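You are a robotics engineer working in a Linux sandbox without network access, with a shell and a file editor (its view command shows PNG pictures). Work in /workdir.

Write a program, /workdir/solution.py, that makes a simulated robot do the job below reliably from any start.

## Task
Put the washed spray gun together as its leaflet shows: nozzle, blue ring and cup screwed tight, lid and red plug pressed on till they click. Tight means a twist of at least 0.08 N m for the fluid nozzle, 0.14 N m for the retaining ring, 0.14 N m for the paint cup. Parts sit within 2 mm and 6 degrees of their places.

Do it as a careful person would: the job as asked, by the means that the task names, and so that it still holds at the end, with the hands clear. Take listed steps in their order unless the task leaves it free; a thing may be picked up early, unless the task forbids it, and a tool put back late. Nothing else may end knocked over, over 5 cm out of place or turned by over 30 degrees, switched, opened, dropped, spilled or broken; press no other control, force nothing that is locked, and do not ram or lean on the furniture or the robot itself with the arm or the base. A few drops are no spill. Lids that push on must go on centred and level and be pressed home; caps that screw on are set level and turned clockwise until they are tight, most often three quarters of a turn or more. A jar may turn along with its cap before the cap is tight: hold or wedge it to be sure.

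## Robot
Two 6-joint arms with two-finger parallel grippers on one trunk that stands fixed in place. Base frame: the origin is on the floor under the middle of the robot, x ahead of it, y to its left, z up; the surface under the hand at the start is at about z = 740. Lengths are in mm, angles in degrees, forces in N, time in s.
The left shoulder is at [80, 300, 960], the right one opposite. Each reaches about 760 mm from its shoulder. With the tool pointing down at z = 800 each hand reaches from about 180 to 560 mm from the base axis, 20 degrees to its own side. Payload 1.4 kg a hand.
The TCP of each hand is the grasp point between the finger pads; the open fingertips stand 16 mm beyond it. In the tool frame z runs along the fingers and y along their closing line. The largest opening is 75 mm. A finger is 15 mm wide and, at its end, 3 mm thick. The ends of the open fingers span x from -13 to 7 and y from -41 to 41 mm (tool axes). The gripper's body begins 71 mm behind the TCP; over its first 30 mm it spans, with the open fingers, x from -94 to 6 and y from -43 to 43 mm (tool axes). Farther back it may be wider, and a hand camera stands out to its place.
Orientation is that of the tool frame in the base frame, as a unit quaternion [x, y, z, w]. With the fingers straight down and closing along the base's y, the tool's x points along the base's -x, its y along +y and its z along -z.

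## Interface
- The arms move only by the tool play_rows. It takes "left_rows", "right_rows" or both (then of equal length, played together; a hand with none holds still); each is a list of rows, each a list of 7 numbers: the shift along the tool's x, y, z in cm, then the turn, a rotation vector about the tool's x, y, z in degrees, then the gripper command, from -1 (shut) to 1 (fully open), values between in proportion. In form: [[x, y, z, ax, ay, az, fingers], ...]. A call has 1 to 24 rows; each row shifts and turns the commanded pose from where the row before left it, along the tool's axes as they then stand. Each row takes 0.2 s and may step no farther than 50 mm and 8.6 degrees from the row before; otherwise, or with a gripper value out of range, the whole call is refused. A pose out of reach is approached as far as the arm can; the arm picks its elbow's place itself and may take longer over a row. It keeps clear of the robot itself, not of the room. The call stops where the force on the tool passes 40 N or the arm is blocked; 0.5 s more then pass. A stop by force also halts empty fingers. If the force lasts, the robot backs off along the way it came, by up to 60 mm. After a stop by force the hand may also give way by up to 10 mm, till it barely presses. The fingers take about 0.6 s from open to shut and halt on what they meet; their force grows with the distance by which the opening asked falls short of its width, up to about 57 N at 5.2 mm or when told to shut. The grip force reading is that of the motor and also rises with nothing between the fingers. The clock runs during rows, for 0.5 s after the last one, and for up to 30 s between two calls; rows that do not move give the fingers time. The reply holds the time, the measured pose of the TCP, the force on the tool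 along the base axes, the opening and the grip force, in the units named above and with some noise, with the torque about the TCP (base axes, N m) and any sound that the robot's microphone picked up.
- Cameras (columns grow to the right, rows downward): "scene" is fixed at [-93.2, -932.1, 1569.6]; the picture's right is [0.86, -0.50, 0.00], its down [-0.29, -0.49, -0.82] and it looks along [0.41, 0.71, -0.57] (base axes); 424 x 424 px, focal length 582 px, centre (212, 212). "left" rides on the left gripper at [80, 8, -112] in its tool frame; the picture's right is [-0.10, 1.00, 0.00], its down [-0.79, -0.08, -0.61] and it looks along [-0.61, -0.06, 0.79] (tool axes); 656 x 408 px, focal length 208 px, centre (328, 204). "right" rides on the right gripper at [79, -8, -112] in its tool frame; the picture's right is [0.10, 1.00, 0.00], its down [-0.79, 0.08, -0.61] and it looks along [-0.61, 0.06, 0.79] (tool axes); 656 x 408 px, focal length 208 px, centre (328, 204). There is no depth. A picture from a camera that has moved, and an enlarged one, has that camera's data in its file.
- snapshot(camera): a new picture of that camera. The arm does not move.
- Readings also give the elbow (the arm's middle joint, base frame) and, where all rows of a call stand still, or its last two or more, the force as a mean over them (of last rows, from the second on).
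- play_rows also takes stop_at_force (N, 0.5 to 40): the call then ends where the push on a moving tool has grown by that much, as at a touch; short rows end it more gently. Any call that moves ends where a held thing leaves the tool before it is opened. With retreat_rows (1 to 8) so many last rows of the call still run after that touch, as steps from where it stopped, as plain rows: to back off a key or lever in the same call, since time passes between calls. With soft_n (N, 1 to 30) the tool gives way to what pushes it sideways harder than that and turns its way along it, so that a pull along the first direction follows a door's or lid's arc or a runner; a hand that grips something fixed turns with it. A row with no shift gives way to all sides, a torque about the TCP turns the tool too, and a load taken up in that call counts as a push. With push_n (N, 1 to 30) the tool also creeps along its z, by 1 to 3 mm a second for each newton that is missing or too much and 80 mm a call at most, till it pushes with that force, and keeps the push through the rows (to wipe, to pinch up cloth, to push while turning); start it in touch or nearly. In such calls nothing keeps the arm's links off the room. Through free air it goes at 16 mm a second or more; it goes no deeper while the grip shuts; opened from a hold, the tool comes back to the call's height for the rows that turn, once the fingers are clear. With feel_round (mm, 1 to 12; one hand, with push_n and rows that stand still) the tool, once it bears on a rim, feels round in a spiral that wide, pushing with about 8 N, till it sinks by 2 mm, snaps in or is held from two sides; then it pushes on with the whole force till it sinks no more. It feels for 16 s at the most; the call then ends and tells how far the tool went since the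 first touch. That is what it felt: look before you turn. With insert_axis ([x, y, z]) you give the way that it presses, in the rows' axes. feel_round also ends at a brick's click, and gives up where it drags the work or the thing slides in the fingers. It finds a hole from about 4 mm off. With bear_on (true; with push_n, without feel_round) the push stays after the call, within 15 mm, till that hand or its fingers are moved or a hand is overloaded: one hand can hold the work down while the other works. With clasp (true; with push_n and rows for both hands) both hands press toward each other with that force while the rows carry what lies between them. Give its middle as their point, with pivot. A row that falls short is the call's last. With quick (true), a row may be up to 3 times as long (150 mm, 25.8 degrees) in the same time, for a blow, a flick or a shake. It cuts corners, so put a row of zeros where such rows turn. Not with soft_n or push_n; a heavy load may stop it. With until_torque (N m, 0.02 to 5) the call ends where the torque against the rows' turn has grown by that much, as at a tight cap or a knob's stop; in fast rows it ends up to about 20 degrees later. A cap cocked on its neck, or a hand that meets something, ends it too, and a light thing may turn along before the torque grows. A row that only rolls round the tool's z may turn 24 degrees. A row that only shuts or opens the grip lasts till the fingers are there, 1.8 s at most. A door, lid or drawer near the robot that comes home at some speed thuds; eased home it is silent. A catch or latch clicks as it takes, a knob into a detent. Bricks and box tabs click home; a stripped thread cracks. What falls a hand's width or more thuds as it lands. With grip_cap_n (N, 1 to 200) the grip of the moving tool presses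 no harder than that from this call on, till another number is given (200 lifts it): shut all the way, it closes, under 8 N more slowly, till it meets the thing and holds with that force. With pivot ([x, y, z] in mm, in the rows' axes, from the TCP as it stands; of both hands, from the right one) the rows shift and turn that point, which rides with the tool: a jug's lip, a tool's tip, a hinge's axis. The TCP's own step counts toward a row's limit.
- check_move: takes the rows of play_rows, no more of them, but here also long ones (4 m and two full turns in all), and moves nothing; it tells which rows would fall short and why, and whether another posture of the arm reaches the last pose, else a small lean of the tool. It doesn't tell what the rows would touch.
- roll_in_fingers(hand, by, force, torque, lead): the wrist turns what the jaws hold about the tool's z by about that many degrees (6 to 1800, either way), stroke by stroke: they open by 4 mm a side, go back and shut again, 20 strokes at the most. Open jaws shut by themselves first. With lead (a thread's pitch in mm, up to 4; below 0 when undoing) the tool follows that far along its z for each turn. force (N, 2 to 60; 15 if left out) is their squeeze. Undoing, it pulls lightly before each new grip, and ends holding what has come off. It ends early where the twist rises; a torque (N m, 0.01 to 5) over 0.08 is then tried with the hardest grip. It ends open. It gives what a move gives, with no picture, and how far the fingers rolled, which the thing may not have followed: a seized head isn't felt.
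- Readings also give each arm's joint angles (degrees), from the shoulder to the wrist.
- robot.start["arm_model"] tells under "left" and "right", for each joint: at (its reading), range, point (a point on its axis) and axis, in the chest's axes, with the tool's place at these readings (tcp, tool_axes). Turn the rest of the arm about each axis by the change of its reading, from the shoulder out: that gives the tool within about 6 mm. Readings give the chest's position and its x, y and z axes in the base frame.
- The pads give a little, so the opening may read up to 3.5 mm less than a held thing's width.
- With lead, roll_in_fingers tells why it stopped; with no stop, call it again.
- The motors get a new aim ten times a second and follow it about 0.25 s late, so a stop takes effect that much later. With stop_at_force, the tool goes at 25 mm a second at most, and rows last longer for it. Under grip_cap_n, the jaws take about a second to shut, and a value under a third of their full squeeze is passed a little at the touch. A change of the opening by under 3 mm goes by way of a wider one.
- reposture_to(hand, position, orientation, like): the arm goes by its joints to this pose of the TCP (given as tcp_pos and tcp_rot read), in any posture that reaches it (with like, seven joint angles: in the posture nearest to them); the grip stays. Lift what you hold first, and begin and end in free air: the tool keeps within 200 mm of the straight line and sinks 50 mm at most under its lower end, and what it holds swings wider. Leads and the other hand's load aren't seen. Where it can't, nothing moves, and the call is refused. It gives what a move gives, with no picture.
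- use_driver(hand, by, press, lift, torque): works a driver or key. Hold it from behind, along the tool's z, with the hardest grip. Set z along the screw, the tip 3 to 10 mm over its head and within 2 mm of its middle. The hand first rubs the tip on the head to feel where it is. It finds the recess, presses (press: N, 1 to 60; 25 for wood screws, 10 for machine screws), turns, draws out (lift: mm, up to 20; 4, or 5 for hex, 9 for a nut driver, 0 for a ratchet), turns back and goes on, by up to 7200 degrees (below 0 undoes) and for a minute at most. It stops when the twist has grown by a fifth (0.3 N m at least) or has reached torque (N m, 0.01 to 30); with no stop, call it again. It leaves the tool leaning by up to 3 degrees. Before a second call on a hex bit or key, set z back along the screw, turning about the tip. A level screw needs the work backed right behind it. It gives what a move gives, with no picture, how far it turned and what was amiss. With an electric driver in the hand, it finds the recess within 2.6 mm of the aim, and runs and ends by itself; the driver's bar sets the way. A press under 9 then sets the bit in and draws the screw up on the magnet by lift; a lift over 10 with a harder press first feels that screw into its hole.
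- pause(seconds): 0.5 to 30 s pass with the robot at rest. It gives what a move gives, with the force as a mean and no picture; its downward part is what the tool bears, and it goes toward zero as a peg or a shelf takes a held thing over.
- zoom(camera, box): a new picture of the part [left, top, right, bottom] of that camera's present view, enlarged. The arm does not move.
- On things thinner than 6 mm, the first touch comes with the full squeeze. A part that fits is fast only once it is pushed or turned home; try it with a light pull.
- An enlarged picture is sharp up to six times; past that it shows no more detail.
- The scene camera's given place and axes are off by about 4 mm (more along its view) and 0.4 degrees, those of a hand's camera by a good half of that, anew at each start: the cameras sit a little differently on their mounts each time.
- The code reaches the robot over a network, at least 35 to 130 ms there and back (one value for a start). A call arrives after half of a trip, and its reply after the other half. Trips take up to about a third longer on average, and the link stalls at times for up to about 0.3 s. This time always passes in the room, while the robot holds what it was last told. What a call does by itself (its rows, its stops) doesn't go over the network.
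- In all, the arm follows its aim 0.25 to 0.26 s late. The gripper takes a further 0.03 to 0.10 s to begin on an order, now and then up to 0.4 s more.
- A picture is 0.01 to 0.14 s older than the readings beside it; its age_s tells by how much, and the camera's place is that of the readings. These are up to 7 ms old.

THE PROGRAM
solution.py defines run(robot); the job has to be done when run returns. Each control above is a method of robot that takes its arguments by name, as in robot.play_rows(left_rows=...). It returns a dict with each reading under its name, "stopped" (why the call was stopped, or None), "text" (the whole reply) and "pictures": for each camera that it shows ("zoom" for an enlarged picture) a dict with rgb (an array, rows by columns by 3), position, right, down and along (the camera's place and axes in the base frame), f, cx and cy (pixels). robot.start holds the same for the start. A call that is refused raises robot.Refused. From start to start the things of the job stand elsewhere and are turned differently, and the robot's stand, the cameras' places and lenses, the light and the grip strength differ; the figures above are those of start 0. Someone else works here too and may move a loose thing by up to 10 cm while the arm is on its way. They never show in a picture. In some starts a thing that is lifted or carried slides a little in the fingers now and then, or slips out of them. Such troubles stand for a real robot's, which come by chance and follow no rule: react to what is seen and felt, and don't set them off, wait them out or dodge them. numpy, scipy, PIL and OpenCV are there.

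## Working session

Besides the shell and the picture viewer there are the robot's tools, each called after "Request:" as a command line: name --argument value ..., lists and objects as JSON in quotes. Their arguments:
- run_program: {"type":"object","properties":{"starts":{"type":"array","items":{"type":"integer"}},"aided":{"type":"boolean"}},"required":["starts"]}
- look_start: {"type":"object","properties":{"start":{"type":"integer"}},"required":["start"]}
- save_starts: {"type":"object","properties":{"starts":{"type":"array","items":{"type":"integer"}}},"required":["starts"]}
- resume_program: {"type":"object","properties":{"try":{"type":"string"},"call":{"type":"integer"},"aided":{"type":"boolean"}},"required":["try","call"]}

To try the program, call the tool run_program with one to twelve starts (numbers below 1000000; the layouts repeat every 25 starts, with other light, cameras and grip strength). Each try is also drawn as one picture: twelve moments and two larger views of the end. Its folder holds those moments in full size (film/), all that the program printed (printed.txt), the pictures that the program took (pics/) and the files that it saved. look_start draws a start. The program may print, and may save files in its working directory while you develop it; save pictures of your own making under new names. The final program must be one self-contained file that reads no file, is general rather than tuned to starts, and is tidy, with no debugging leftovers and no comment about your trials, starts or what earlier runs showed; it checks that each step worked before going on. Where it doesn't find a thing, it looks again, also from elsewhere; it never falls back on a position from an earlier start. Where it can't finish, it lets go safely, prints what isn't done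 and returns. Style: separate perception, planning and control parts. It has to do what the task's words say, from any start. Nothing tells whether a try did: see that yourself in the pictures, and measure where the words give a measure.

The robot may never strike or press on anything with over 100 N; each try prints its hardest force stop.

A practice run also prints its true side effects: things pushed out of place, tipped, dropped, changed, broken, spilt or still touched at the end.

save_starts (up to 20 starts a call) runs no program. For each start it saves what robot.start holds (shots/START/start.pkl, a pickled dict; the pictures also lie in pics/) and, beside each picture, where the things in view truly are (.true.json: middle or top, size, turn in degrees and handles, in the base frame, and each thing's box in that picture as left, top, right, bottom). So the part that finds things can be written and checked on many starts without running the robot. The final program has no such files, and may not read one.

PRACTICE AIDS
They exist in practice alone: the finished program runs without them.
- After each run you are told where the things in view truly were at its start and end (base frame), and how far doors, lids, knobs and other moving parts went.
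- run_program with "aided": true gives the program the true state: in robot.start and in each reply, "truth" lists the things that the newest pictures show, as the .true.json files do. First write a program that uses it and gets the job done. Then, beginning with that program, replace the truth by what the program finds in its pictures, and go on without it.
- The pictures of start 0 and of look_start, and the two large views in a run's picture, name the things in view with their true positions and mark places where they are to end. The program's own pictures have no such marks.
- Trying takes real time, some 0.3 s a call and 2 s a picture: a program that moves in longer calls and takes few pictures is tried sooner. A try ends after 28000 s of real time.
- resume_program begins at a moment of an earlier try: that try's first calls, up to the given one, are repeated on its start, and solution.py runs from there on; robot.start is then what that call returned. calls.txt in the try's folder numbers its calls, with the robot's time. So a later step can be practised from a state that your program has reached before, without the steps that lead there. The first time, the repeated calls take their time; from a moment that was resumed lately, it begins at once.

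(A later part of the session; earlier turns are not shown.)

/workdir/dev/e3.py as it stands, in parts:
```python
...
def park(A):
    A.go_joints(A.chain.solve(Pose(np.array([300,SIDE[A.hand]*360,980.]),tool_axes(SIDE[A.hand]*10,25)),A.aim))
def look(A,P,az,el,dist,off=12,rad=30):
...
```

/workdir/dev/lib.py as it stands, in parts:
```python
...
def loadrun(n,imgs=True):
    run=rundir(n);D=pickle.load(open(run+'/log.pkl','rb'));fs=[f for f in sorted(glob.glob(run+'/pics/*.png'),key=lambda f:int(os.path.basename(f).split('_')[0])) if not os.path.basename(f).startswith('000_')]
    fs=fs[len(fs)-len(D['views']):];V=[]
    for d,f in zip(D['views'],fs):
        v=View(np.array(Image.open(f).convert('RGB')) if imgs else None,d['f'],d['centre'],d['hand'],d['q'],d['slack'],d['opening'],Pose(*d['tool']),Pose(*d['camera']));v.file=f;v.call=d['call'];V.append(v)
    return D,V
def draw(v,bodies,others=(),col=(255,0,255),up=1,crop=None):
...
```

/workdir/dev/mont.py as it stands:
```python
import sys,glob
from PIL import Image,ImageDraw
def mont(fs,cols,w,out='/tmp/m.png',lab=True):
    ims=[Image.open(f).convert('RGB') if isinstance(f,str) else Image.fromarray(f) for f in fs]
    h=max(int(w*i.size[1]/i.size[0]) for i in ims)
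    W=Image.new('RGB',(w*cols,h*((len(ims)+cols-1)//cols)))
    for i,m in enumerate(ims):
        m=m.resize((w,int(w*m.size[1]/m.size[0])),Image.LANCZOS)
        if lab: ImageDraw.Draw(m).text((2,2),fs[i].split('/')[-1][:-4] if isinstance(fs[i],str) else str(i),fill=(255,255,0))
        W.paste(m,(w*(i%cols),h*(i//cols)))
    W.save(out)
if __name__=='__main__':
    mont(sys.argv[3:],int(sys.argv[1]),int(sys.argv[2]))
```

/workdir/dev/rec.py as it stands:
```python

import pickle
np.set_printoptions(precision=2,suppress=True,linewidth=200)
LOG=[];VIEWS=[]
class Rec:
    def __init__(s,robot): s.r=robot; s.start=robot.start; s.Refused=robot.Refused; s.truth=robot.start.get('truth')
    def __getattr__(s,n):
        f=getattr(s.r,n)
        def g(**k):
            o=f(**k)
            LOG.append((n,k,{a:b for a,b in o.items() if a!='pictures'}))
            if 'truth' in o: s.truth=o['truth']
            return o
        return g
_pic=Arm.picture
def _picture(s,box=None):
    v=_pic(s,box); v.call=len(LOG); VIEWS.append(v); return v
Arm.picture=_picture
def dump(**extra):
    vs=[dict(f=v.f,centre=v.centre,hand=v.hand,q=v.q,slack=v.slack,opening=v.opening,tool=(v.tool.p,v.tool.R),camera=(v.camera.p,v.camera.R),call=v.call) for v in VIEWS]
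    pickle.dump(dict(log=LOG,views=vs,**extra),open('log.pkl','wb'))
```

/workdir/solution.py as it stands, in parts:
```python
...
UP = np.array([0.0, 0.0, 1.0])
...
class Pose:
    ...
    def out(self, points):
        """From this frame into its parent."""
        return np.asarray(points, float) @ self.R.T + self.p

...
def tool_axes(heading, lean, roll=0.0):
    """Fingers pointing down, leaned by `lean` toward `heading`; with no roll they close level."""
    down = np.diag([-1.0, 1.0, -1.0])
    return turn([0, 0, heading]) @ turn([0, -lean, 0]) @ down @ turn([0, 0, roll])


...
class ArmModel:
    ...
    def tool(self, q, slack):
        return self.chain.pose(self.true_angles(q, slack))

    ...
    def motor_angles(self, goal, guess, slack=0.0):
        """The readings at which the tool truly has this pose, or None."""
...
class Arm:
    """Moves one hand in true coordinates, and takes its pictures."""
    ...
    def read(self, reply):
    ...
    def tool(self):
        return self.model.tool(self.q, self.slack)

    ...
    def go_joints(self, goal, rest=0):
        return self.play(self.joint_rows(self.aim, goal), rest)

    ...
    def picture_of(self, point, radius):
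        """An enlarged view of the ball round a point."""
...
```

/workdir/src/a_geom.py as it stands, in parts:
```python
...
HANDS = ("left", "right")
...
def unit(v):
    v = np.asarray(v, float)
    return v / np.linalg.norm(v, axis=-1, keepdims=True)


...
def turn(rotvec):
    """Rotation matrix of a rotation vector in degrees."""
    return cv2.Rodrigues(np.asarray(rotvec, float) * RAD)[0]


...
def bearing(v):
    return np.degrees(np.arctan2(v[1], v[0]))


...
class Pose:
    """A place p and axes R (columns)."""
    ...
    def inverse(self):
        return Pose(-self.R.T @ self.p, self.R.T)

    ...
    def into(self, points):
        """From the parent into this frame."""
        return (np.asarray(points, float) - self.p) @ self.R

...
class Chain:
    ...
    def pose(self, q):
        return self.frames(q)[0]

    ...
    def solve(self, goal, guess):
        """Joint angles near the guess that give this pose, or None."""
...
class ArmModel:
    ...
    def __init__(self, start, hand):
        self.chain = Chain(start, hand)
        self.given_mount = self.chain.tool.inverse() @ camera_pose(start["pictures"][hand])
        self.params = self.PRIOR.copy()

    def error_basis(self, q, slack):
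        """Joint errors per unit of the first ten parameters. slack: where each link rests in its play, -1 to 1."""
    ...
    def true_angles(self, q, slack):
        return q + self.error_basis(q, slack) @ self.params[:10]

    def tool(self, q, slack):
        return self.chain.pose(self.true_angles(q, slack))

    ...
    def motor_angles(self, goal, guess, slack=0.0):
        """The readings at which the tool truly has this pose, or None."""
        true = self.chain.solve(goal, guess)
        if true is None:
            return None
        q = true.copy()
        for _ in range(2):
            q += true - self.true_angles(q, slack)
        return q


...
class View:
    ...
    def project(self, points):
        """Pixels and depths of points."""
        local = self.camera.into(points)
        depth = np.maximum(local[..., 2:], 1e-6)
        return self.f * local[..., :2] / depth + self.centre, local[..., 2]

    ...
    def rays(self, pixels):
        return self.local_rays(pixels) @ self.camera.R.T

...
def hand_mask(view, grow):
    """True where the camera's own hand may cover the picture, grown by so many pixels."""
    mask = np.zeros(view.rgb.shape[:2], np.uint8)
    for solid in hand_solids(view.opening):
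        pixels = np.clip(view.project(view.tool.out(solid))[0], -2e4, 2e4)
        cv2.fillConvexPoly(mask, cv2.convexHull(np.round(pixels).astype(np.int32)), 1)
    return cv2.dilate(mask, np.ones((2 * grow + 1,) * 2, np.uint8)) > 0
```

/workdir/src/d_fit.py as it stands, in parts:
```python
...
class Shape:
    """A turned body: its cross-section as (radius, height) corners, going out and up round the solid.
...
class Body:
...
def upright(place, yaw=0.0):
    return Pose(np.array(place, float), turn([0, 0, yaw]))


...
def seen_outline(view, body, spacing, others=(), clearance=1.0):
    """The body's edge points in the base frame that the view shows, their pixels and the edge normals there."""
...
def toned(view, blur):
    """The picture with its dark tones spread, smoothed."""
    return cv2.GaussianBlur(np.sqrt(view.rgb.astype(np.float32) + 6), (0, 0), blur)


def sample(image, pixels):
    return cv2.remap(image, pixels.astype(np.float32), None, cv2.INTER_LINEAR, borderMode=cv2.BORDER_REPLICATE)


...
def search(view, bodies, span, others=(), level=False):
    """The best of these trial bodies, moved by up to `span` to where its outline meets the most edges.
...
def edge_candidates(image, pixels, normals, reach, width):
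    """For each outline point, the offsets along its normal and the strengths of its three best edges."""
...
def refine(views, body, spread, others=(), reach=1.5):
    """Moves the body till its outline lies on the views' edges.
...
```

View /tmp/m.png

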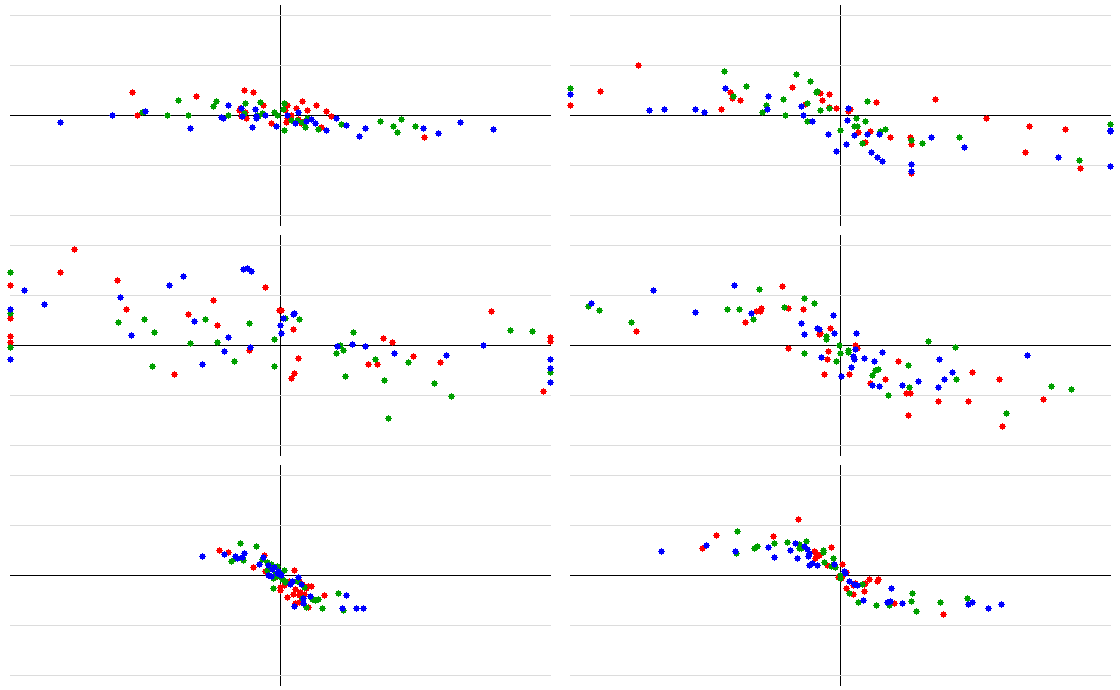

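```bash
cd /workdir; python3 - <<'E'
s=open('src/a_geom.py').read()
s=s.replace('''        self.params = self.PRIOR.copy()
''','''        self.params = self.PRIOR.copy()
        self.stand = Pose(np.zeros(3), np.eye(3))       # sets the robot upright over the bench
''')
s=s.replace("return self.chain.pose(self.true_angles(q, slack))","return self.stand @ self.chain.pose(self.true_angles(q, slack))")
s=s.replace("true = self.chain.solve(goal, guess)","true = self.chain.solve(self.stand.inverse() @ goal, guess)")
open('src/a_geom.py','w').write(s)
import sys;sys.path.insert(0,'dev')
from lib import *
T=np.array([(455,142,760),(381,163,749),(535,-235,779),(535,-290,833),(331,-219,761)],float)
M=T+[[-12.4,-3.1,-6],[-11.7,-3.5,-5],[-10,-5,-6.6],[-8.8,-6.9,-6.8],[-10.4,-4.6,-2.6]]
r,_=Rotation.align_vectors(T-T.mean(0),M-M.mean(0));t=T.mean(0)-r.apply(M.mean(0));print(r.as_rotvec(degrees=True),t,r.apply(M)+t-T)
D,_=loadrun(7,False)
open('dev/known1.py','w').write(f'''
def known1(arms):
    P={ {h:np.round(p,4).tolist() for h,p in D['params'].items()} }
    for h,a in arms.items():
        a.model.params=np.array(P[h]);a.model.stand=Pose(np.array({t.round(3).tolist()}),turn({r.as_rotvec(degrees=True).round(4).tolist()}))
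''')
E
cat > dev/e4run.py <<'E'
def run(robot):
    R=Rec(robot);arms={h:Arm(R,h) for h in HANDS};L,A=arms['left'],arms['right'];known1(arms)
    park(A)
    for P,az,r in (([455,142,756],-25,20),([381,163,744],-25,20),([569,129,757],-10,25),([511,225,751],-10,20),([605,232,752],-5,26)):
        look(L,P,az,24,230,22,r);look(L,P,az-25,45,185,20,r)
    H=[483,-55,915];I=[483,-139,872]
    look(L,H,-35,2,180,14,26);look(L,H,-35,30,180,14,26)
    park(L)
    look(A,H,40,0,180,14,26);look(A,H,15,45,180,14,26)
    look(A,I,10,0,170,14,20);look(A,I,30,45,170,14,20)
    for P,az,r in (([535,-235,769],10,20),([535,-290,790],0,50),([620,-225,755],15,20),([331,-219,750],15,30),([360,-335,751],0,33)):
        look(A,P,az,22,240,20,r);look(A,P,az+20,48,200,16,r)
    dump()
E
cat src/*.py dev/rec.py dev/e3.py dev/known1.py dev/e4run.py > solution.py
```

```text
[ 0.1  -1.15 -0.11] [26.39  6.85 -3.04] [[-0.96  1.54 -0.06]
 [-0.    1.3  -0.49]
 [ 0.33 -0.55  0.3 ]
 [ 0.34 -2.55  0.01]
 [ 0.29  0.27  0.23]]
```

Request:
run_program --starts '[1]'

```text
start 1: the program ran to its end; ended at 124 s after 74 calls; force stops 0; side effects: none; picture: runs/008_start1/film.png
truly, at the start (base frame, mm): head gasket middle [455.0, 142.0, 758.0], turned -90.0 degrees; air baffle middle [381.0, 163.0, 744.0], turned -104.0 degrees; air cap middle [569.0, 129.0, 757.0], turned -80.0 degrees; stick filter middle [535.0, -235.0, 765.0], turned -90.0 degrees; paint strainer middle [331.0, -219.0, 750.0], turned -86.0 degrees; fluid nozzle middle [511.0, 225.0, 751.0], turned -83.0 degrees; retaining ring middle [605.0, 232.0, 752.0], turned -81.0 degrees; paint cup middle [535.0, -290.0, 790.0], turned -90.0 degrees; cup lid middle [360.0, -335.0, 751.0], turned -95.0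 degrees; vent plug middle [620.0, -225.0, 755.0], turned -90.0 degrees; holly diamond middle [500.0, 300.0, 746.0], turned -7.0 degrees; walnut diamond middle [495.0, 370.0, 746.0], turned 5.0 degrees; walnut diamond middle [610.0, 300.0, 746.0], turned 3.0 degrees; holly diamond middle [605.0, 370.0, 746.0], turned -4.0 degrees; padauk square middle [705.0, 295.0, 746.0], turned -95.0 degrees; candle stand top middle [590.0, 545.0, 753.0], turned -90.0 degrees
truly, at the end (base frame, mm): head gasket middle [455.0, 142.0, 758.0], turned -90.0 degrees; air baffle middle [381.0, 163.0, 744.0], turned -104.0 degrees; air cap middle [569.0, 129.0, 757.0], turned -80.0 degrees; stick filter middle [535.0, -235.0, 765.0], turned -90.0 degrees; paint strainer middle [331.0, -219.0, 750.0], turned -86.0 degrees; fluid nozzle middle [511.0, 225.0, 751.0], turned -83.0 degrees; retaining ring middle [605.0, 232.0, 752.0], turned -81.0 degrees; paint cup middle [536.0, -288.0, 790.0], turned -100.0 degrees; cup lid middle [360.0, -335.0, 751.0], turned -95.0 degrees; vent plug middle [620.0, -225.0, 755.0], turned -90.0 degrees; walnut diamond middle [495.0, 370.0, 746.0], turned 5.0 degrees; holly diamond middle [500.0, 300.0, 746.0], turned -7.0 degrees; holly diamond middle [605.0, 370.0, 746.0], turned -4.0 degrees; walnut diamond middle [610.0, 300.0, 746.0], turned 3.0 degrees; candle stand top middle [590.0, 545.0, 753.0], turned -90.0 degrees
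out of reach
no [ 331. -219.  750.] 15 22
no [ 360. -335.  751.] 0 22
```

```bash
cd /workdir; python3 - <<'E'
import sys;sys.path.insert(0,'dev')
from lib import *
D,V=loadrun(8);print(len(V))
mont([v.rgb[::-1,::-1][:,104:-104].copy() for v in V],6,280)
E
```

```text
24
```

View /tmp/m.png

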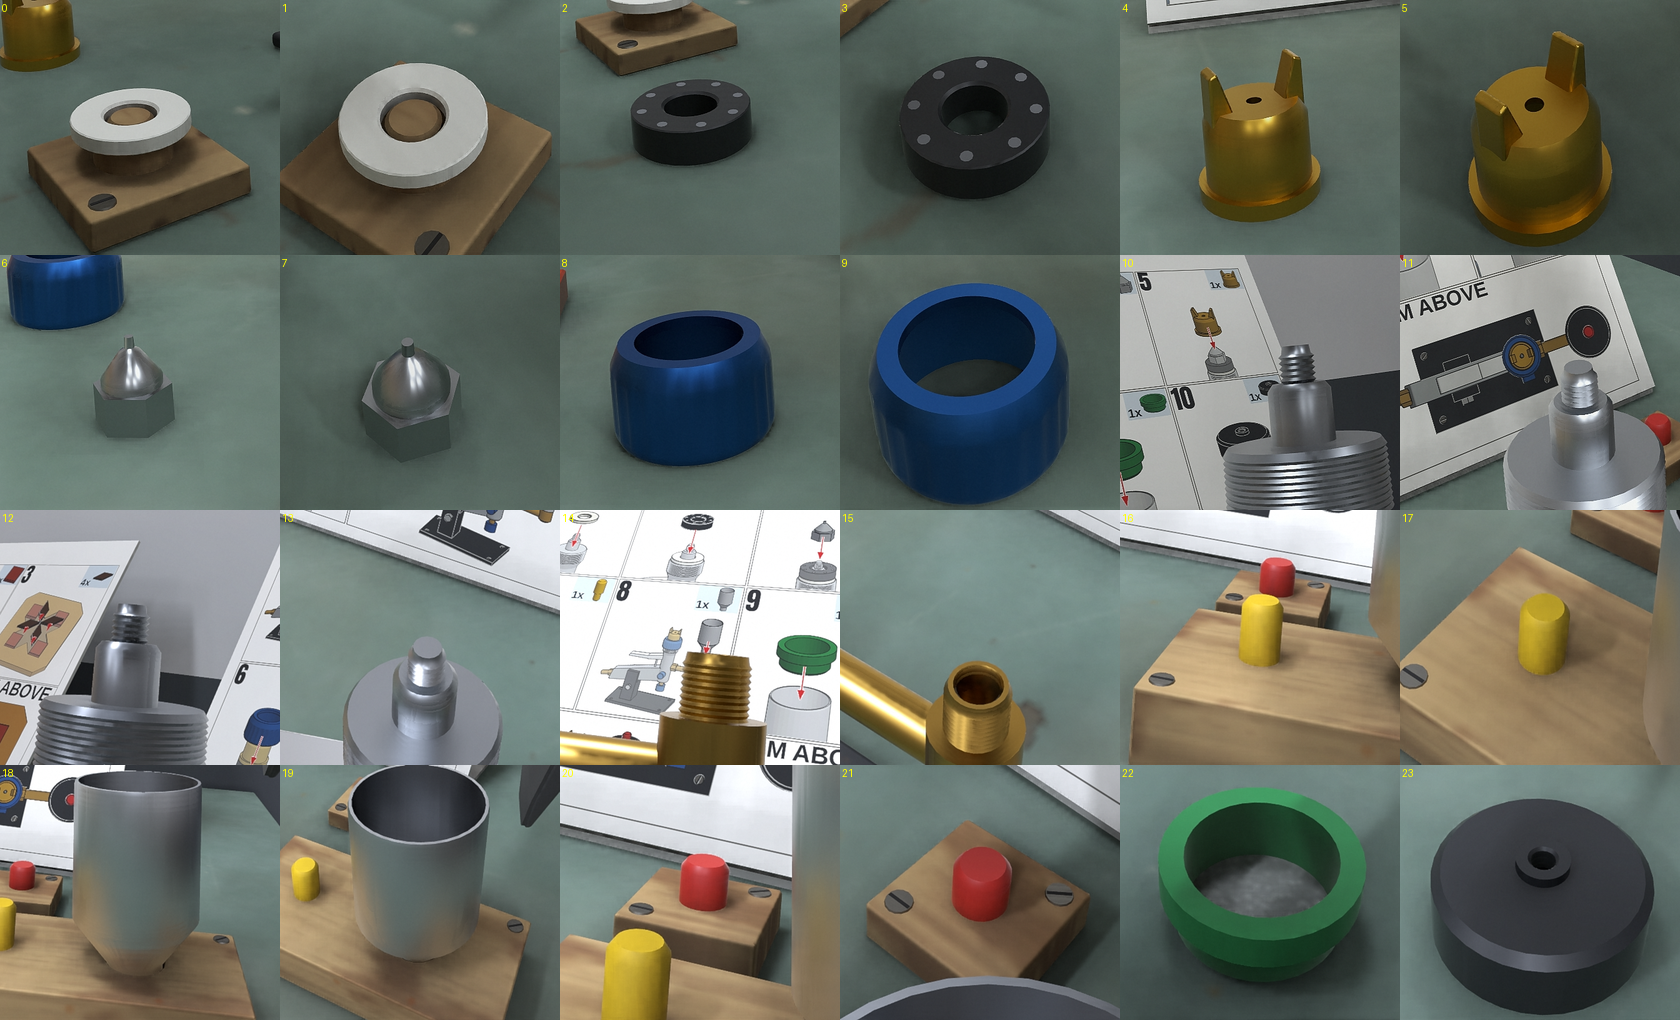

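```bash
cd /workdir; cat > /tmp/t.py <<'E'
import sys;sys.path.insert(0,'dev')
from lib import *
D,V=loadrun(8)
def px(i,x,y): # montage cell coords
    return np.array([655-104-(x/280*448),407-y/280*448])
def tri(L):
    rs=[(V[i].camera.p,V[i].rays(px(i,x,y))) for i,x,y in L]
    A=sum(np.eye(3)-np.outer(d,d) for o,d in rs);x=np.linalg.solve(A,sum((np.eye(3)-np.outer(d,d))@o for o,d in rs));print(x,[np.linalg.norm(np.cross(x-o,d)).round(2) for o,d in rs]);return x
H=tri([(10,1297-1120,346-255),(11,1579-1400,368-255),(12,130,604-510),(13,426-280,645-510)])
I=tri([(14,717-560,655-510),(15,978-840,682-510)])
def rect(v,c,w,z0,z1,s=10):
    d=unit((c-v.camera.p)*[1,1,0]);r=np.array([d[1],-d[0],0]);a,b=np.meshgrid(np.arange(-w*s,w*s)/s,np.arange(z1*s,z0*s,-1)/s)
    im=sample(v.rgb,v.project(c+a[...,None]*r+b[...,None]*UP)[0])
    for x in range(-w//5*5,w,5): im[:,(x+w)*s]=im[:,(x+w)*s]//2+[0,127*(x==0),127] if 0<=(x+w)*s<im.shape[1] else 0
    for z in range(z0//5*5+5,z1,5): im[(z1-z)*s]=im[(z1-z)*s]//2+[0,127*(z==0),127]
    return im
W=np.hstack([rect(V[10],H,25,-40,5),rect(V[12],H,25,-40,5),rect(V[14],I,20,-40,5)])
Image.fromarray(W).save('/tmp/m.png')
E
python3 /tmp/t.py
```

```text
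[473.47 -59.51 921.19] [np.float64(0.46), np.float64(0.82), np.float64(0.13), np.float64(0.96)]
[ 474.75 -144.83  868.55] [np.float64(0.15), np.float64(0.15)]
```

View /tmp/m.png

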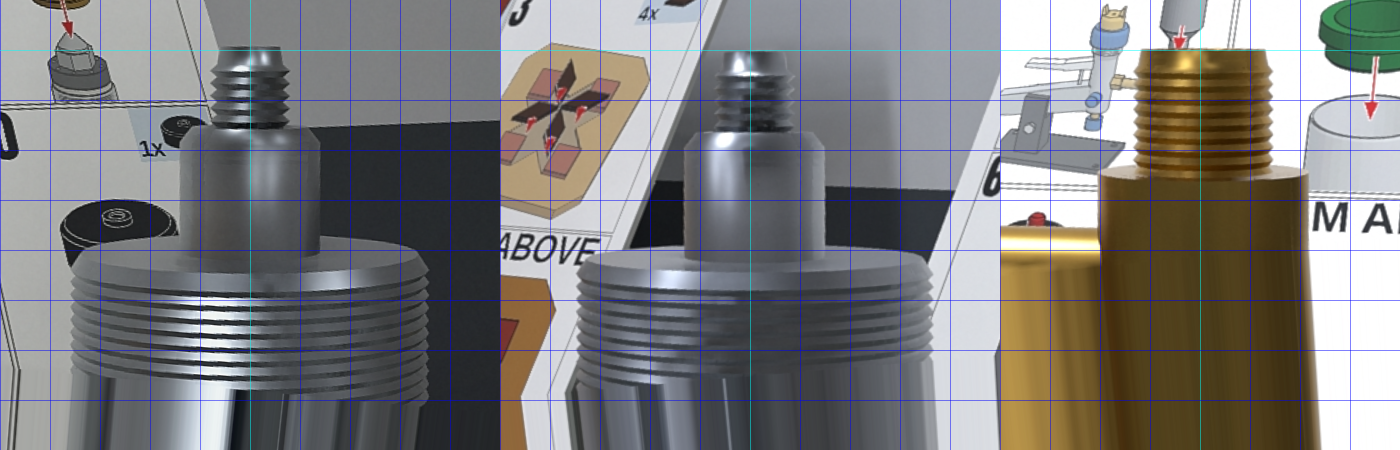

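```bash
cd /workdir; cat > dev/dims.py <<'E'
import sys;sys.path.insert(0,'dev')
from lib import *
D,V=loadrun(8);D7,V7=loadrun(7)
exec(open('dev/known1.py').read())
class O: pass
o=O();o.model=O();known1({'left':o});ST=o.model.stand
for v in V7: v.tool=ST@v.tool;v.camera=ST@v.camera
def hexl(af,z0,z1):
    c=np.array([[np.cos(a),np.sin(a)] for a in np.radians(np.arange(0,420,60))])*af/np.sqrt(3)
    return np.array([[[*c[i],z],[*c[i+1],z]] for i in range(6) for z in (z0,z1)]+[[[*c[i],z0],[*c[i],z1]] for i in range(6)])
def horns(x0,x1,x2,x3,w,z0,z1):
    L=[]
    for s in (1,-1):
        for y in (w,-w): L+=[[(s*x0,y,z0),(s*x1,y,z1)],[(s*x3,y,z0),(s*x2,y,z1)],[(s*x1,y,z1),(s*x2,y,z1)]]
        L+=[[(s*x,w,z1),(s*x,-w,z1)] for x in (x1,x2)]
    return np.array(L,float)
M={
'gasket':(lambda h,c,b,c2:Shape([(b,0),(16.5,0),(16.5,h-c),(16.5-c,h),(b+c2,h),(b,h-c2)],(1,3,4)),[4,.4,7.3,.8],(455,142,756),[V[0],V[1],V7[18],V7[19]]),
'baffle':(lambda h,c,b,c2:Shape([(b,0),(16.5,0),(16.5,h-c),(16.5-c,h),(b+c2,h),(b,h-c2)],(1,3,4)),[8.6,.4,7.3,.5],(381,163,740),[V[2],V[3],V7[20],V7[21]]),
'cap':(lambda h,r,z,r2,z2,b,x0,x1,x2,x3,w,z1:Shape([(b,0),(16.5,0),(16.5,h),(r,h),(r,z),(r2,z2),(b,z2)],(1,2,3,5,6),horns(x0,x1,x2,x3,w,z2,z1),(((x0+1,-w,z2),(x2,w,z1)),((-x2,-w,z2),(-x0-1,w,z1))),180),[3,14,21,12,25,2,7,11,13,14,3,35],(569,129,740),[V[4],V[5],V7[22]]),
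'nozzle':(lambda h,r,z,r2,z2,z3:Shape([(0,0),(9.4,0),(9.4,h),(r,h),(r,z),(r2,z2),(r2,z3),(0,z3)],(3,6),hexl(19,0,h),(),60,(1,)),[10,8.3,11.5,1.3,19.5,22],(511,225,740),[V[6],V[7],V7[23],V7[24]]),
'ring':(lambda c,z,r,h,b:Shape([(18.5,0),(22-c,0),(22,c),(22,z),(r,h),(b,h),(b,h-3),(18.5,h-3)],(2,4,5)),[1,19,19.3,24,14.6],(605,232,740),[V[8],V[9],V7[25]]),
'filter':(lambda z0,z,r:Shape([(0,z0),(6,z0),(6,z),(r,28),(0,28)],(1,3)),[9,26,4.5],(535,-235,751),[V[16],V[17],V7[34],V7[35]]),
'plug':(lambda z0,z,r:Shape([(0,z0),(7,z0),(7,z),(r,18),(0,18)],(1,3)),[6,16.5,5.5],(620,-225,746),[V[20],V[21],V7[38]]),
'cup':(lambda r0,z0,z,b:Shape([(9,0),(r0,0),(r0,z0),(25,z),(25,85),(b,85),(b,z),(9,z0)],(3,4,5)),[11,14,32,23.6],(535,-290,748),[V[18],V[19],V7[36],V7[37]]),
'strainer':(lambda r0,z,h,b,r1:Shape([(0,0),(r1,0),(r0,2),(r0,z),(25,z),(25,h),(b,h),(b,2),(0,2)],(2,4,5,6)),[22,13,21,18.5,20],(331,-219,740),[V[22],V7[39],V7[40]]),
'lid':(lambda z,r,h,r2,h2,b,b2:Shape([(25.5,0),(28.5,0),(28.5,z),(r,h),(r2,h),(r2,h2),(b,h2),(b2,h2-1),(b2,14),(25.5,14)],(1,2,3,4,5,6)),[16,26.5,18,7,22,4,3],(360,-335,740),[V[23],V7[41],V7[42]]),
'head':(lambda r,z,r1,z1,r2,z2,r3,z3,r4,z4:Shape([(0,-35),(18,-35),(r4,z4),(r3,z3),(7,z3),(7,z2),(r2,z1),(3.7,z1),(3.7,z),(r,0),(0,0)],(3,4,6,9),plain=(1,7)),[3,-2,0,-8,5.6,-9.5,16.8,-20.7,18,-22.5],(473.5,-59.5,921),[V[10],V[11],V[12],V[13],V7[27],V7[30]]),
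'inlet':(lambda r,b,z,r2:Shape([(0,-30),(r2,-30),(r2,z),(6.7,z),(6.7,-2),(r,0),(b,0),(b-.5,-.5),(b-.5,-14),(0,-14)],(2,5,6),plain=(3,)),[6,4.7,-12.2,10.5],(474.7,-144.8,868.5),[V[14],V[15],V7[32]]),
}
ims=[]
for n in sys.argv[1:]:
    fn,p,c,vs=M[n];p=np.array(p,float);s=fn(*p);B=[]
    for v in vs:
        b,_=search(v,[Body(s,upright(c,y)) for y in (np.arange(0,s.period,6) if s.period else [0])],5);B.append(b.pose)
    I=[toned(v,.9) for v in vs];B0=list(B)
    def score(s,sig):
        t=0
        for v,im,b in zip(vs,I,B):
            _,px,nn=seen_outline(v,Body(s,b),.6);sc=v.f/v.project(b.p)[1];o,st=edge_candidates(im,px,nn,3*sig*sc+1,1.5)
            t+=(st*np.exp(-.5*(o/sc/sig)**2)).max(1).mean()
        return t/len(vs)
    for sig in (.6,.4,.3,.2,.15,.12):
        B=[refine([v],Body(s,b),[1,1,1,.3,.3,5],reach=3*sig+.3).body.pose for v,b in zip(vs,B)]
        for k in range(len(p)):
            tr=[p+np.eye(len(p))[k]*d*sig for d in (0,-1.5,-.7,-.3,.3,.7,1.5)];p=tr[int(np.argmax([score(fn(*t),sig)+(1e-3 if j==0 else 0) for j,t in enumerate(tr)]))]
        s=fn(*p)
    print(n,p,round(score(s,.2),2),*[b.p-c for b in B],[round(bearing(b.R[:,0])) for b in B] if s.period else '')
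    ims+=[draw(v,[Body(s,b)],crop=s.reach*1.05)[::-1,::-1].copy() for v,b in list(zip(vs,B))[:2]]
mont(ims,6,280,out=f'/tmp/m_{sys.argv[1]}.png')
E
(OMP_NUM_THREADS=1 python3 dev/dims.py gasket baffle cap nozzle ring filter &  OMP_NUM_THREADS=1 python3 dev/dims.py plug cup strainer lid head inlet; wait); python3 -c "
from PIL import Image;import numpy as np
Image.fromarray(np.vstack([np.array(Image.open(f'/tmp/m_{n}.png')) for n in ('gasket','plug')])).save('/tmp/m.png')"
```

```text
plug [ 5.96 16.3   5.5 ] 0.85 [ 1.74 -0.73 -0.67] [ 0.91 -0.26 -0.46] [ 1.16 -0.4  -0.41] 
cup [11.   14.   32.   23.69] 0.63 [-1.03 -1.85  0.01] [ 0.9  -0.79 -0.03] [-0.38 -0.85  0.24] [ 0.43 -0.53 -1.03] 
strainer [21.46 11.98 21.   18.92 20.  ] 0.94 [ 0.54  0.1  -0.1 ] [-0.18  0.15  0.54] [ 0.6   0.25 -0.02] 
lid [15.88 26.02 18.5   7.   22.    3.92  3.  ] 0.85 [ 0.77 -0.57 -0.17] [-0.12 -1.21  0.  ] [ 1.11 -0.53 -0.32] 
head [  3.    -2.     0.    -8.06   5.78  -9.5   16.8  -20.7   18.   -22.5 ] 0.93 [ 0.8  -0.64  0.61] [-0.05  0.17 -0.27] [0.98 0.36 0.14] [ 0.95 -0.13  0.12] [ 0.25  1.08 -0.21] [ 0.64 -0.24  0.19] 
inlet [  6.18   5.12 -12.24  10.5 ] 0.9 [-0.27 -0.37  0.18] [-0.05 -0.   -0.35] [-0.59  1.05 -0.21] 
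gasket [4.  0.1 7.3 0.8] 0.88 [ 1.29  0.61 -0.03] [-0.    1.18 -0.3 ] [ 0.34  0.64 -0.17] [-0.78  1.45 -0.76] 
baffle [8.6  0.4  7.54 0.5 ] 0.86 [-0.05  1.85  1.18] [-0.57  0.7   0.83] [0.05 1.62 0.5 ] [-0.57  1.46  0.42] 
cap [ 1.74 14.31 21.   12.   25.    2.12  7.28 10.89 13.18 13.42  3.42 35.24] 0.65 [ 0.18  0.11 -0.59] [-1.79  1.38  0.39] [-1.19  0.49 -0.3 ] [99, 100, 100]
nozzle [10.    8.48 12.4   1.24 19.64 22.9 ] 0.73 [-0.82  1.9   0.91] [ 1.07  2.3  -0.25] [-0.9   1.89  0.78] [-0.77  2.02  0.2 ] [7, 18, 7, 7]
ring [ 0.87 18.1  19.35 24.   14.82] 0.89 [-0.52  2.11  0.75] [0.03 1.98 0.65] [-0.03  1.63  0.69] 
filter [10.69 26.    4.5 ] 0.83 [ 2.55 -0.33 -0.56] [ 1.16 -0.23 -1.52] [ 1.98 -0.58 -0.63] [ 1.1  -0.72 -0.1 ] 
```

View /tmp/m.png

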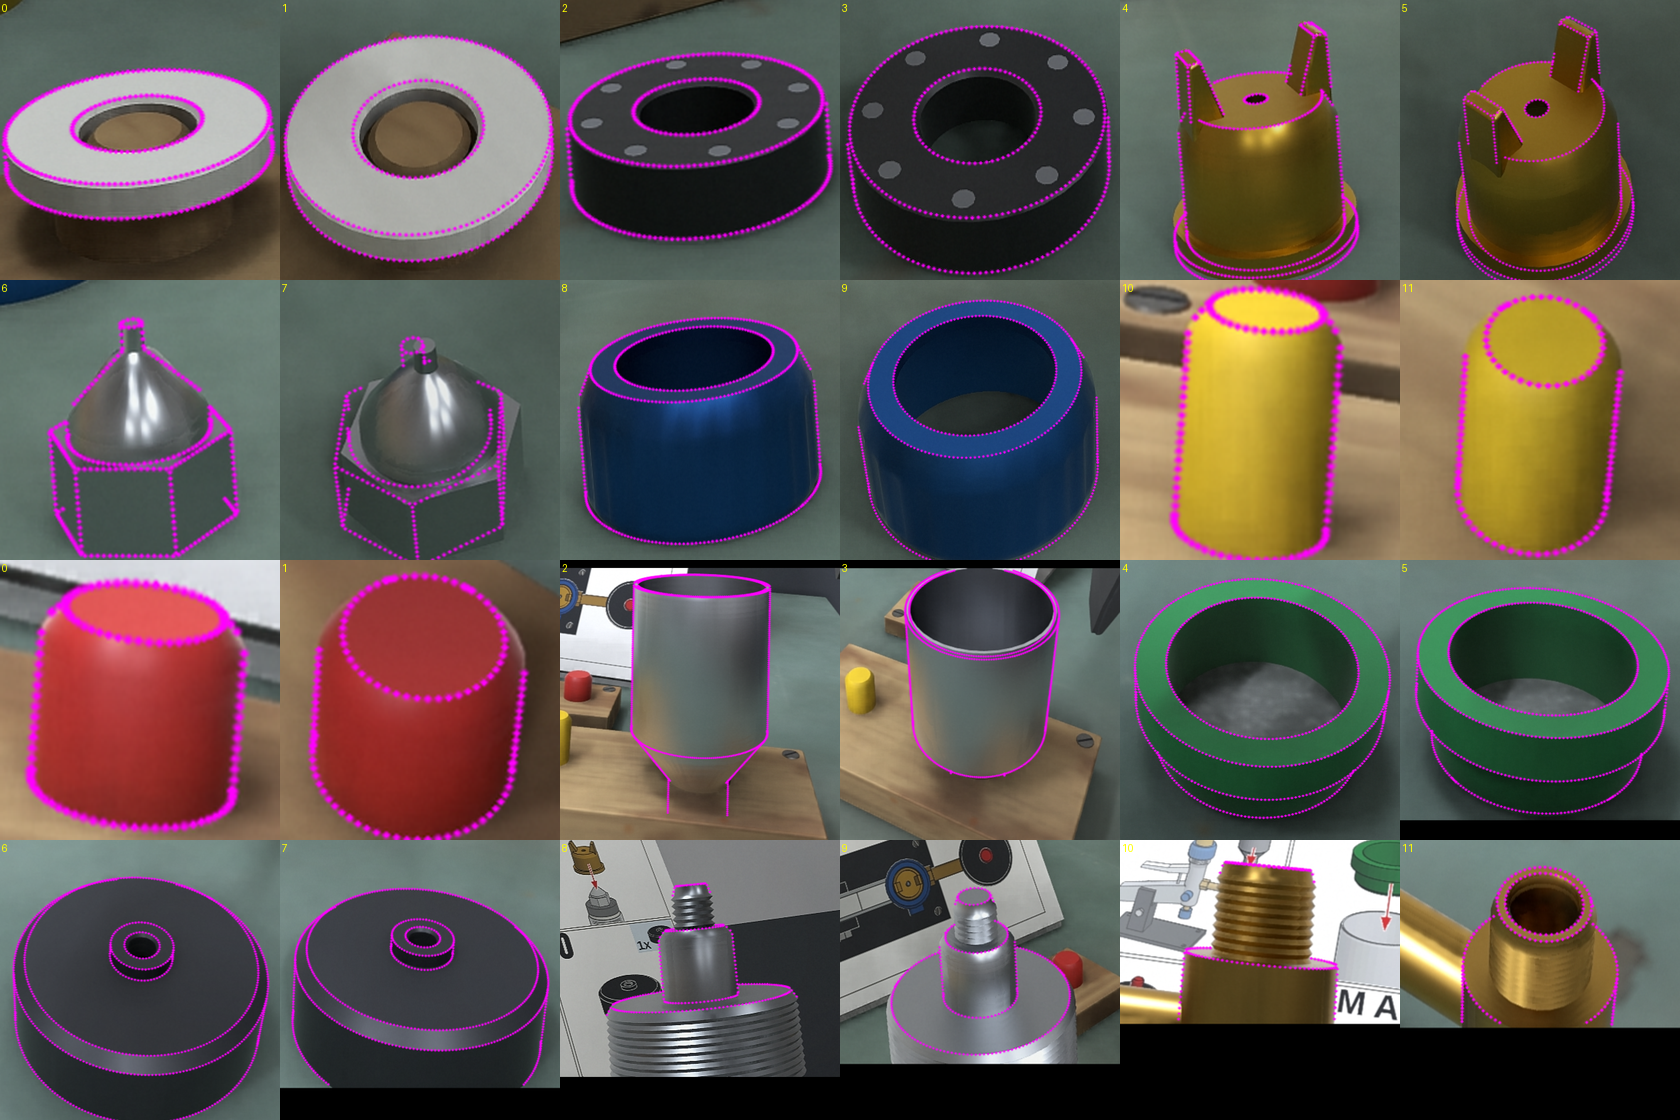

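```bash
cd /workdir; cat > dev/e5run.py <<'E'
def goto(A,p,hd,ln,ro=0):
    q=A.model.motor_angles(Pose(np.array(p,float),tool_axes(hd,ln,ro)),A.aim);r=A.go_joints(q,1);print(q,r)
def run(robot):
    R=Rec(robot);arms={h:Arm(R,h) for h in HANDS};L,A=arms['left'],arms['right'];known1(arms)
    park(A);park(L)
    L.grip=-0.2
    goto(L,[330,20,930],-80,30);goto(A,[300,-120,900],60,55)
    A.picture_of(L.tool.out([-10,0,-20]),60);A.picture_of(L.tool.out([20,0,-80]),120);T1=(L.tool.p,L.tool.R,L.opening)
    goto(A,[300,-200,900],40,55)
    goto(L,[400,60,960],-25,25);goto(A,[330,-60,940],60,55)
    A.picture_of(L.tool.out([-10,0,-20]),60);A.picture_of(L.tool.out([20,0,-80]),120);T2=(L.tool.p,L.tool.R,L.opening)
    L.picture_of(L.tool.out([0,0,0]),40)
    park(A);park(L);goto(L,[300,30,860],0,45);L.picture_of(np.array([474,-20,830.]),130)
    dump(T=[T1,T2])
E
cat src/*.py dev/rec.py dev/e3.py dev/known1.py dev/e5run.py > solution.py
```

```text
(no output)
```

Request:
run_program --starts '[1]'

```text
start 1: the program ran to its end; ended at 28 s after 16 calls; force stops 0; side effects: none; picture: runs/009_start1/film.png
truly, at the start (base frame, mm): head gasket middle [455.0, 142.0, 758.0], turned -90.0 degrees; air baffle middle [381.0, 163.0, 744.0], turned -104.0 degrees; air cap middle [569.0, 129.0, 757.0], turned -80.0 degrees; stick filter middle [535.0, -235.0, 765.0], turned -90.0 degrees; paint strainer middle [331.0, -219.0, 750.0], turned -86.0 degrees; fluid nozzle middle [511.0, 225.0, 751.0], turned -83.0 degrees; retaining ring middle [605.0, 232.0, 752.0], turned -81.0 degrees; paint cup middle [535.0, -290.0, 790.0], turned -90.0 degrees; cup lid middle [360.0, -335.0, 751.0], turned -95.0 degrees; vent plug middle [620.0, -225.0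, 755.0], turned -90.0 degrees; holly diamond middle [500.0, 300.0, 746.0], turned -7.0 degrees; walnut diamond middle [495.0, 370.0, 746.0], turned 5.0 degrees; walnut diamond middle [610.0, 300.0, 746.0], turned 3.0 degrees; holly diamond middle [605.0, 370.0, 746.0], turned -4.0 degrees; padauk square middle [705.0, 295.0, 746.0], turned -95.0 degrees; candle stand top middle [590.0, 545.0, 753.0], turned -90.0 degrees
truly, at the end (base frame, mm): head gasket middle [455.0, 142.0, 758.0], turned -90.0 degrees; air baffle middle [381.0, 163.0, 744.0], turned -104.0 degrees; air cap middle [569.0, 129.0, 757.0], turned -80.0 degrees; stick filter middle [535.0, -235.0, 765.0], turned -90.0 degrees; paint strainer middle [331.0, -219.0, 750.0], turned -86.0 degrees; fluid nozzle middle [511.0, 225.0, 751.0], turned -83.0 degrees; retaining ring middle [605.0, 232.0, 752.0], turned -81.0 degrees; paint cup middle [535.0, -290.0, 790.0], turned -90.0 degrees; cup lid middle [360.0, -335.0, 751.0], turned -95.0 degrees; vent plug middle [620.0, -225.0, 755.0], turned -90.0 degrees; holly diamond middle [500.0, 300.0, 746.0], turned -7.0 degrees; walnut diamond middle [495.0, 370.0, 746.0], turned 5.0 degrees; walnut diamond middle [610.0, 300.0, 746.0], turned 3.0 degrees
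[ 42.98  11.55 104.39  36.93  72.72 -31.61] None
[ 23.3  -22.16 155.12  -3.74  58.45 -19.05] None
[  8.55 -37.59 161.98   3.32  62.67 -15.51] None
[36.87 17.85 88.79 46.68 95.52 12.27] None
[ 33.03 -12.78 139.66  -0.77  65.9  -12.07] None
[ 61.8   10.99 126.43  15.22 129.    54.58] None
```

```bash
cd /workdir; cat > /tmp/t.py <<'E'
import sys;sys.path.insert(0,'dev')
from lib import *
D,V=loadrun(9)
def rect(v,P,a,b,ra,rb,s,g):
    x,y=np.meshgrid(np.arange(ra[0]*s,ra[1]*s)/s,np.arange(rb[0]*s,rb[1]*s)/s)
    im=sample(v.rgb,v.project(P+x[...,None]*a+y[...,None]*b)[0]);im=(255*(im/255)**.6).astype(np.uint8)
    for k in range(ra[0],ra[1]):
        if k%g==0: im[:,int((k-ra[0])*s)]=im[:,int((k-ra[0])*s)]//2+[127*(k==0),0,127*(k!=0)]
    for k in range(rb[0],rb[1]):
        if k%g==0: im[int((k-rb[0])*s)]=im[int((k-rb[0])*s)]//2+[127*(k==0),0,127*(k!=0)]
    return im
p,R,o=D['T'][1];T=Pose(p,R);print(o,T.into(V[2].camera.p))
sg=np.sign(T.into(V[2].camera.p)[1])
a=rect(V[2],T.out([0,sg*(o/2+1),0]),R[:,0],R[:,2],(-60,30),(-70,30),5,10)
b=rect(V[3],T.out([0,8,0]),R[:,0],R[:,2],(-110,120),(-220,30),2,20)
c=rect(V[5],np.array([474,0,740.]),np.array([0,-1,0]),-UP,(-120,170),(-220,30),2,20)
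Image.fromarray(np.hstack([a,b,c])).save('/tmp/m2.png')
v=V[4];im=v.rgb.copy();im=(255*(im/255)**.6).astype(np.uint8);m=hand_mask(v,0).astype(np.uint8);im[cv2.morphologyEx(m,cv2.MORPH_GRADIENT,np.ones((2,2)))>0]=(255,0,255)
mont([im,V[0].rgb[::-1,::-1].copy(),V[1].rgb[::-1,::-1].copy()],3,496)
Image.fromarray(np.vstack([np.array(Image.open('/tmp/m.png')),np.array(Image.open('/tmp/m2.png'))[:,:1488]])).save('/tmp/m.png')
E
python3 /tmp/t.py
```

```text
30.1 [  20.49 -272.96   14.1 ]
```

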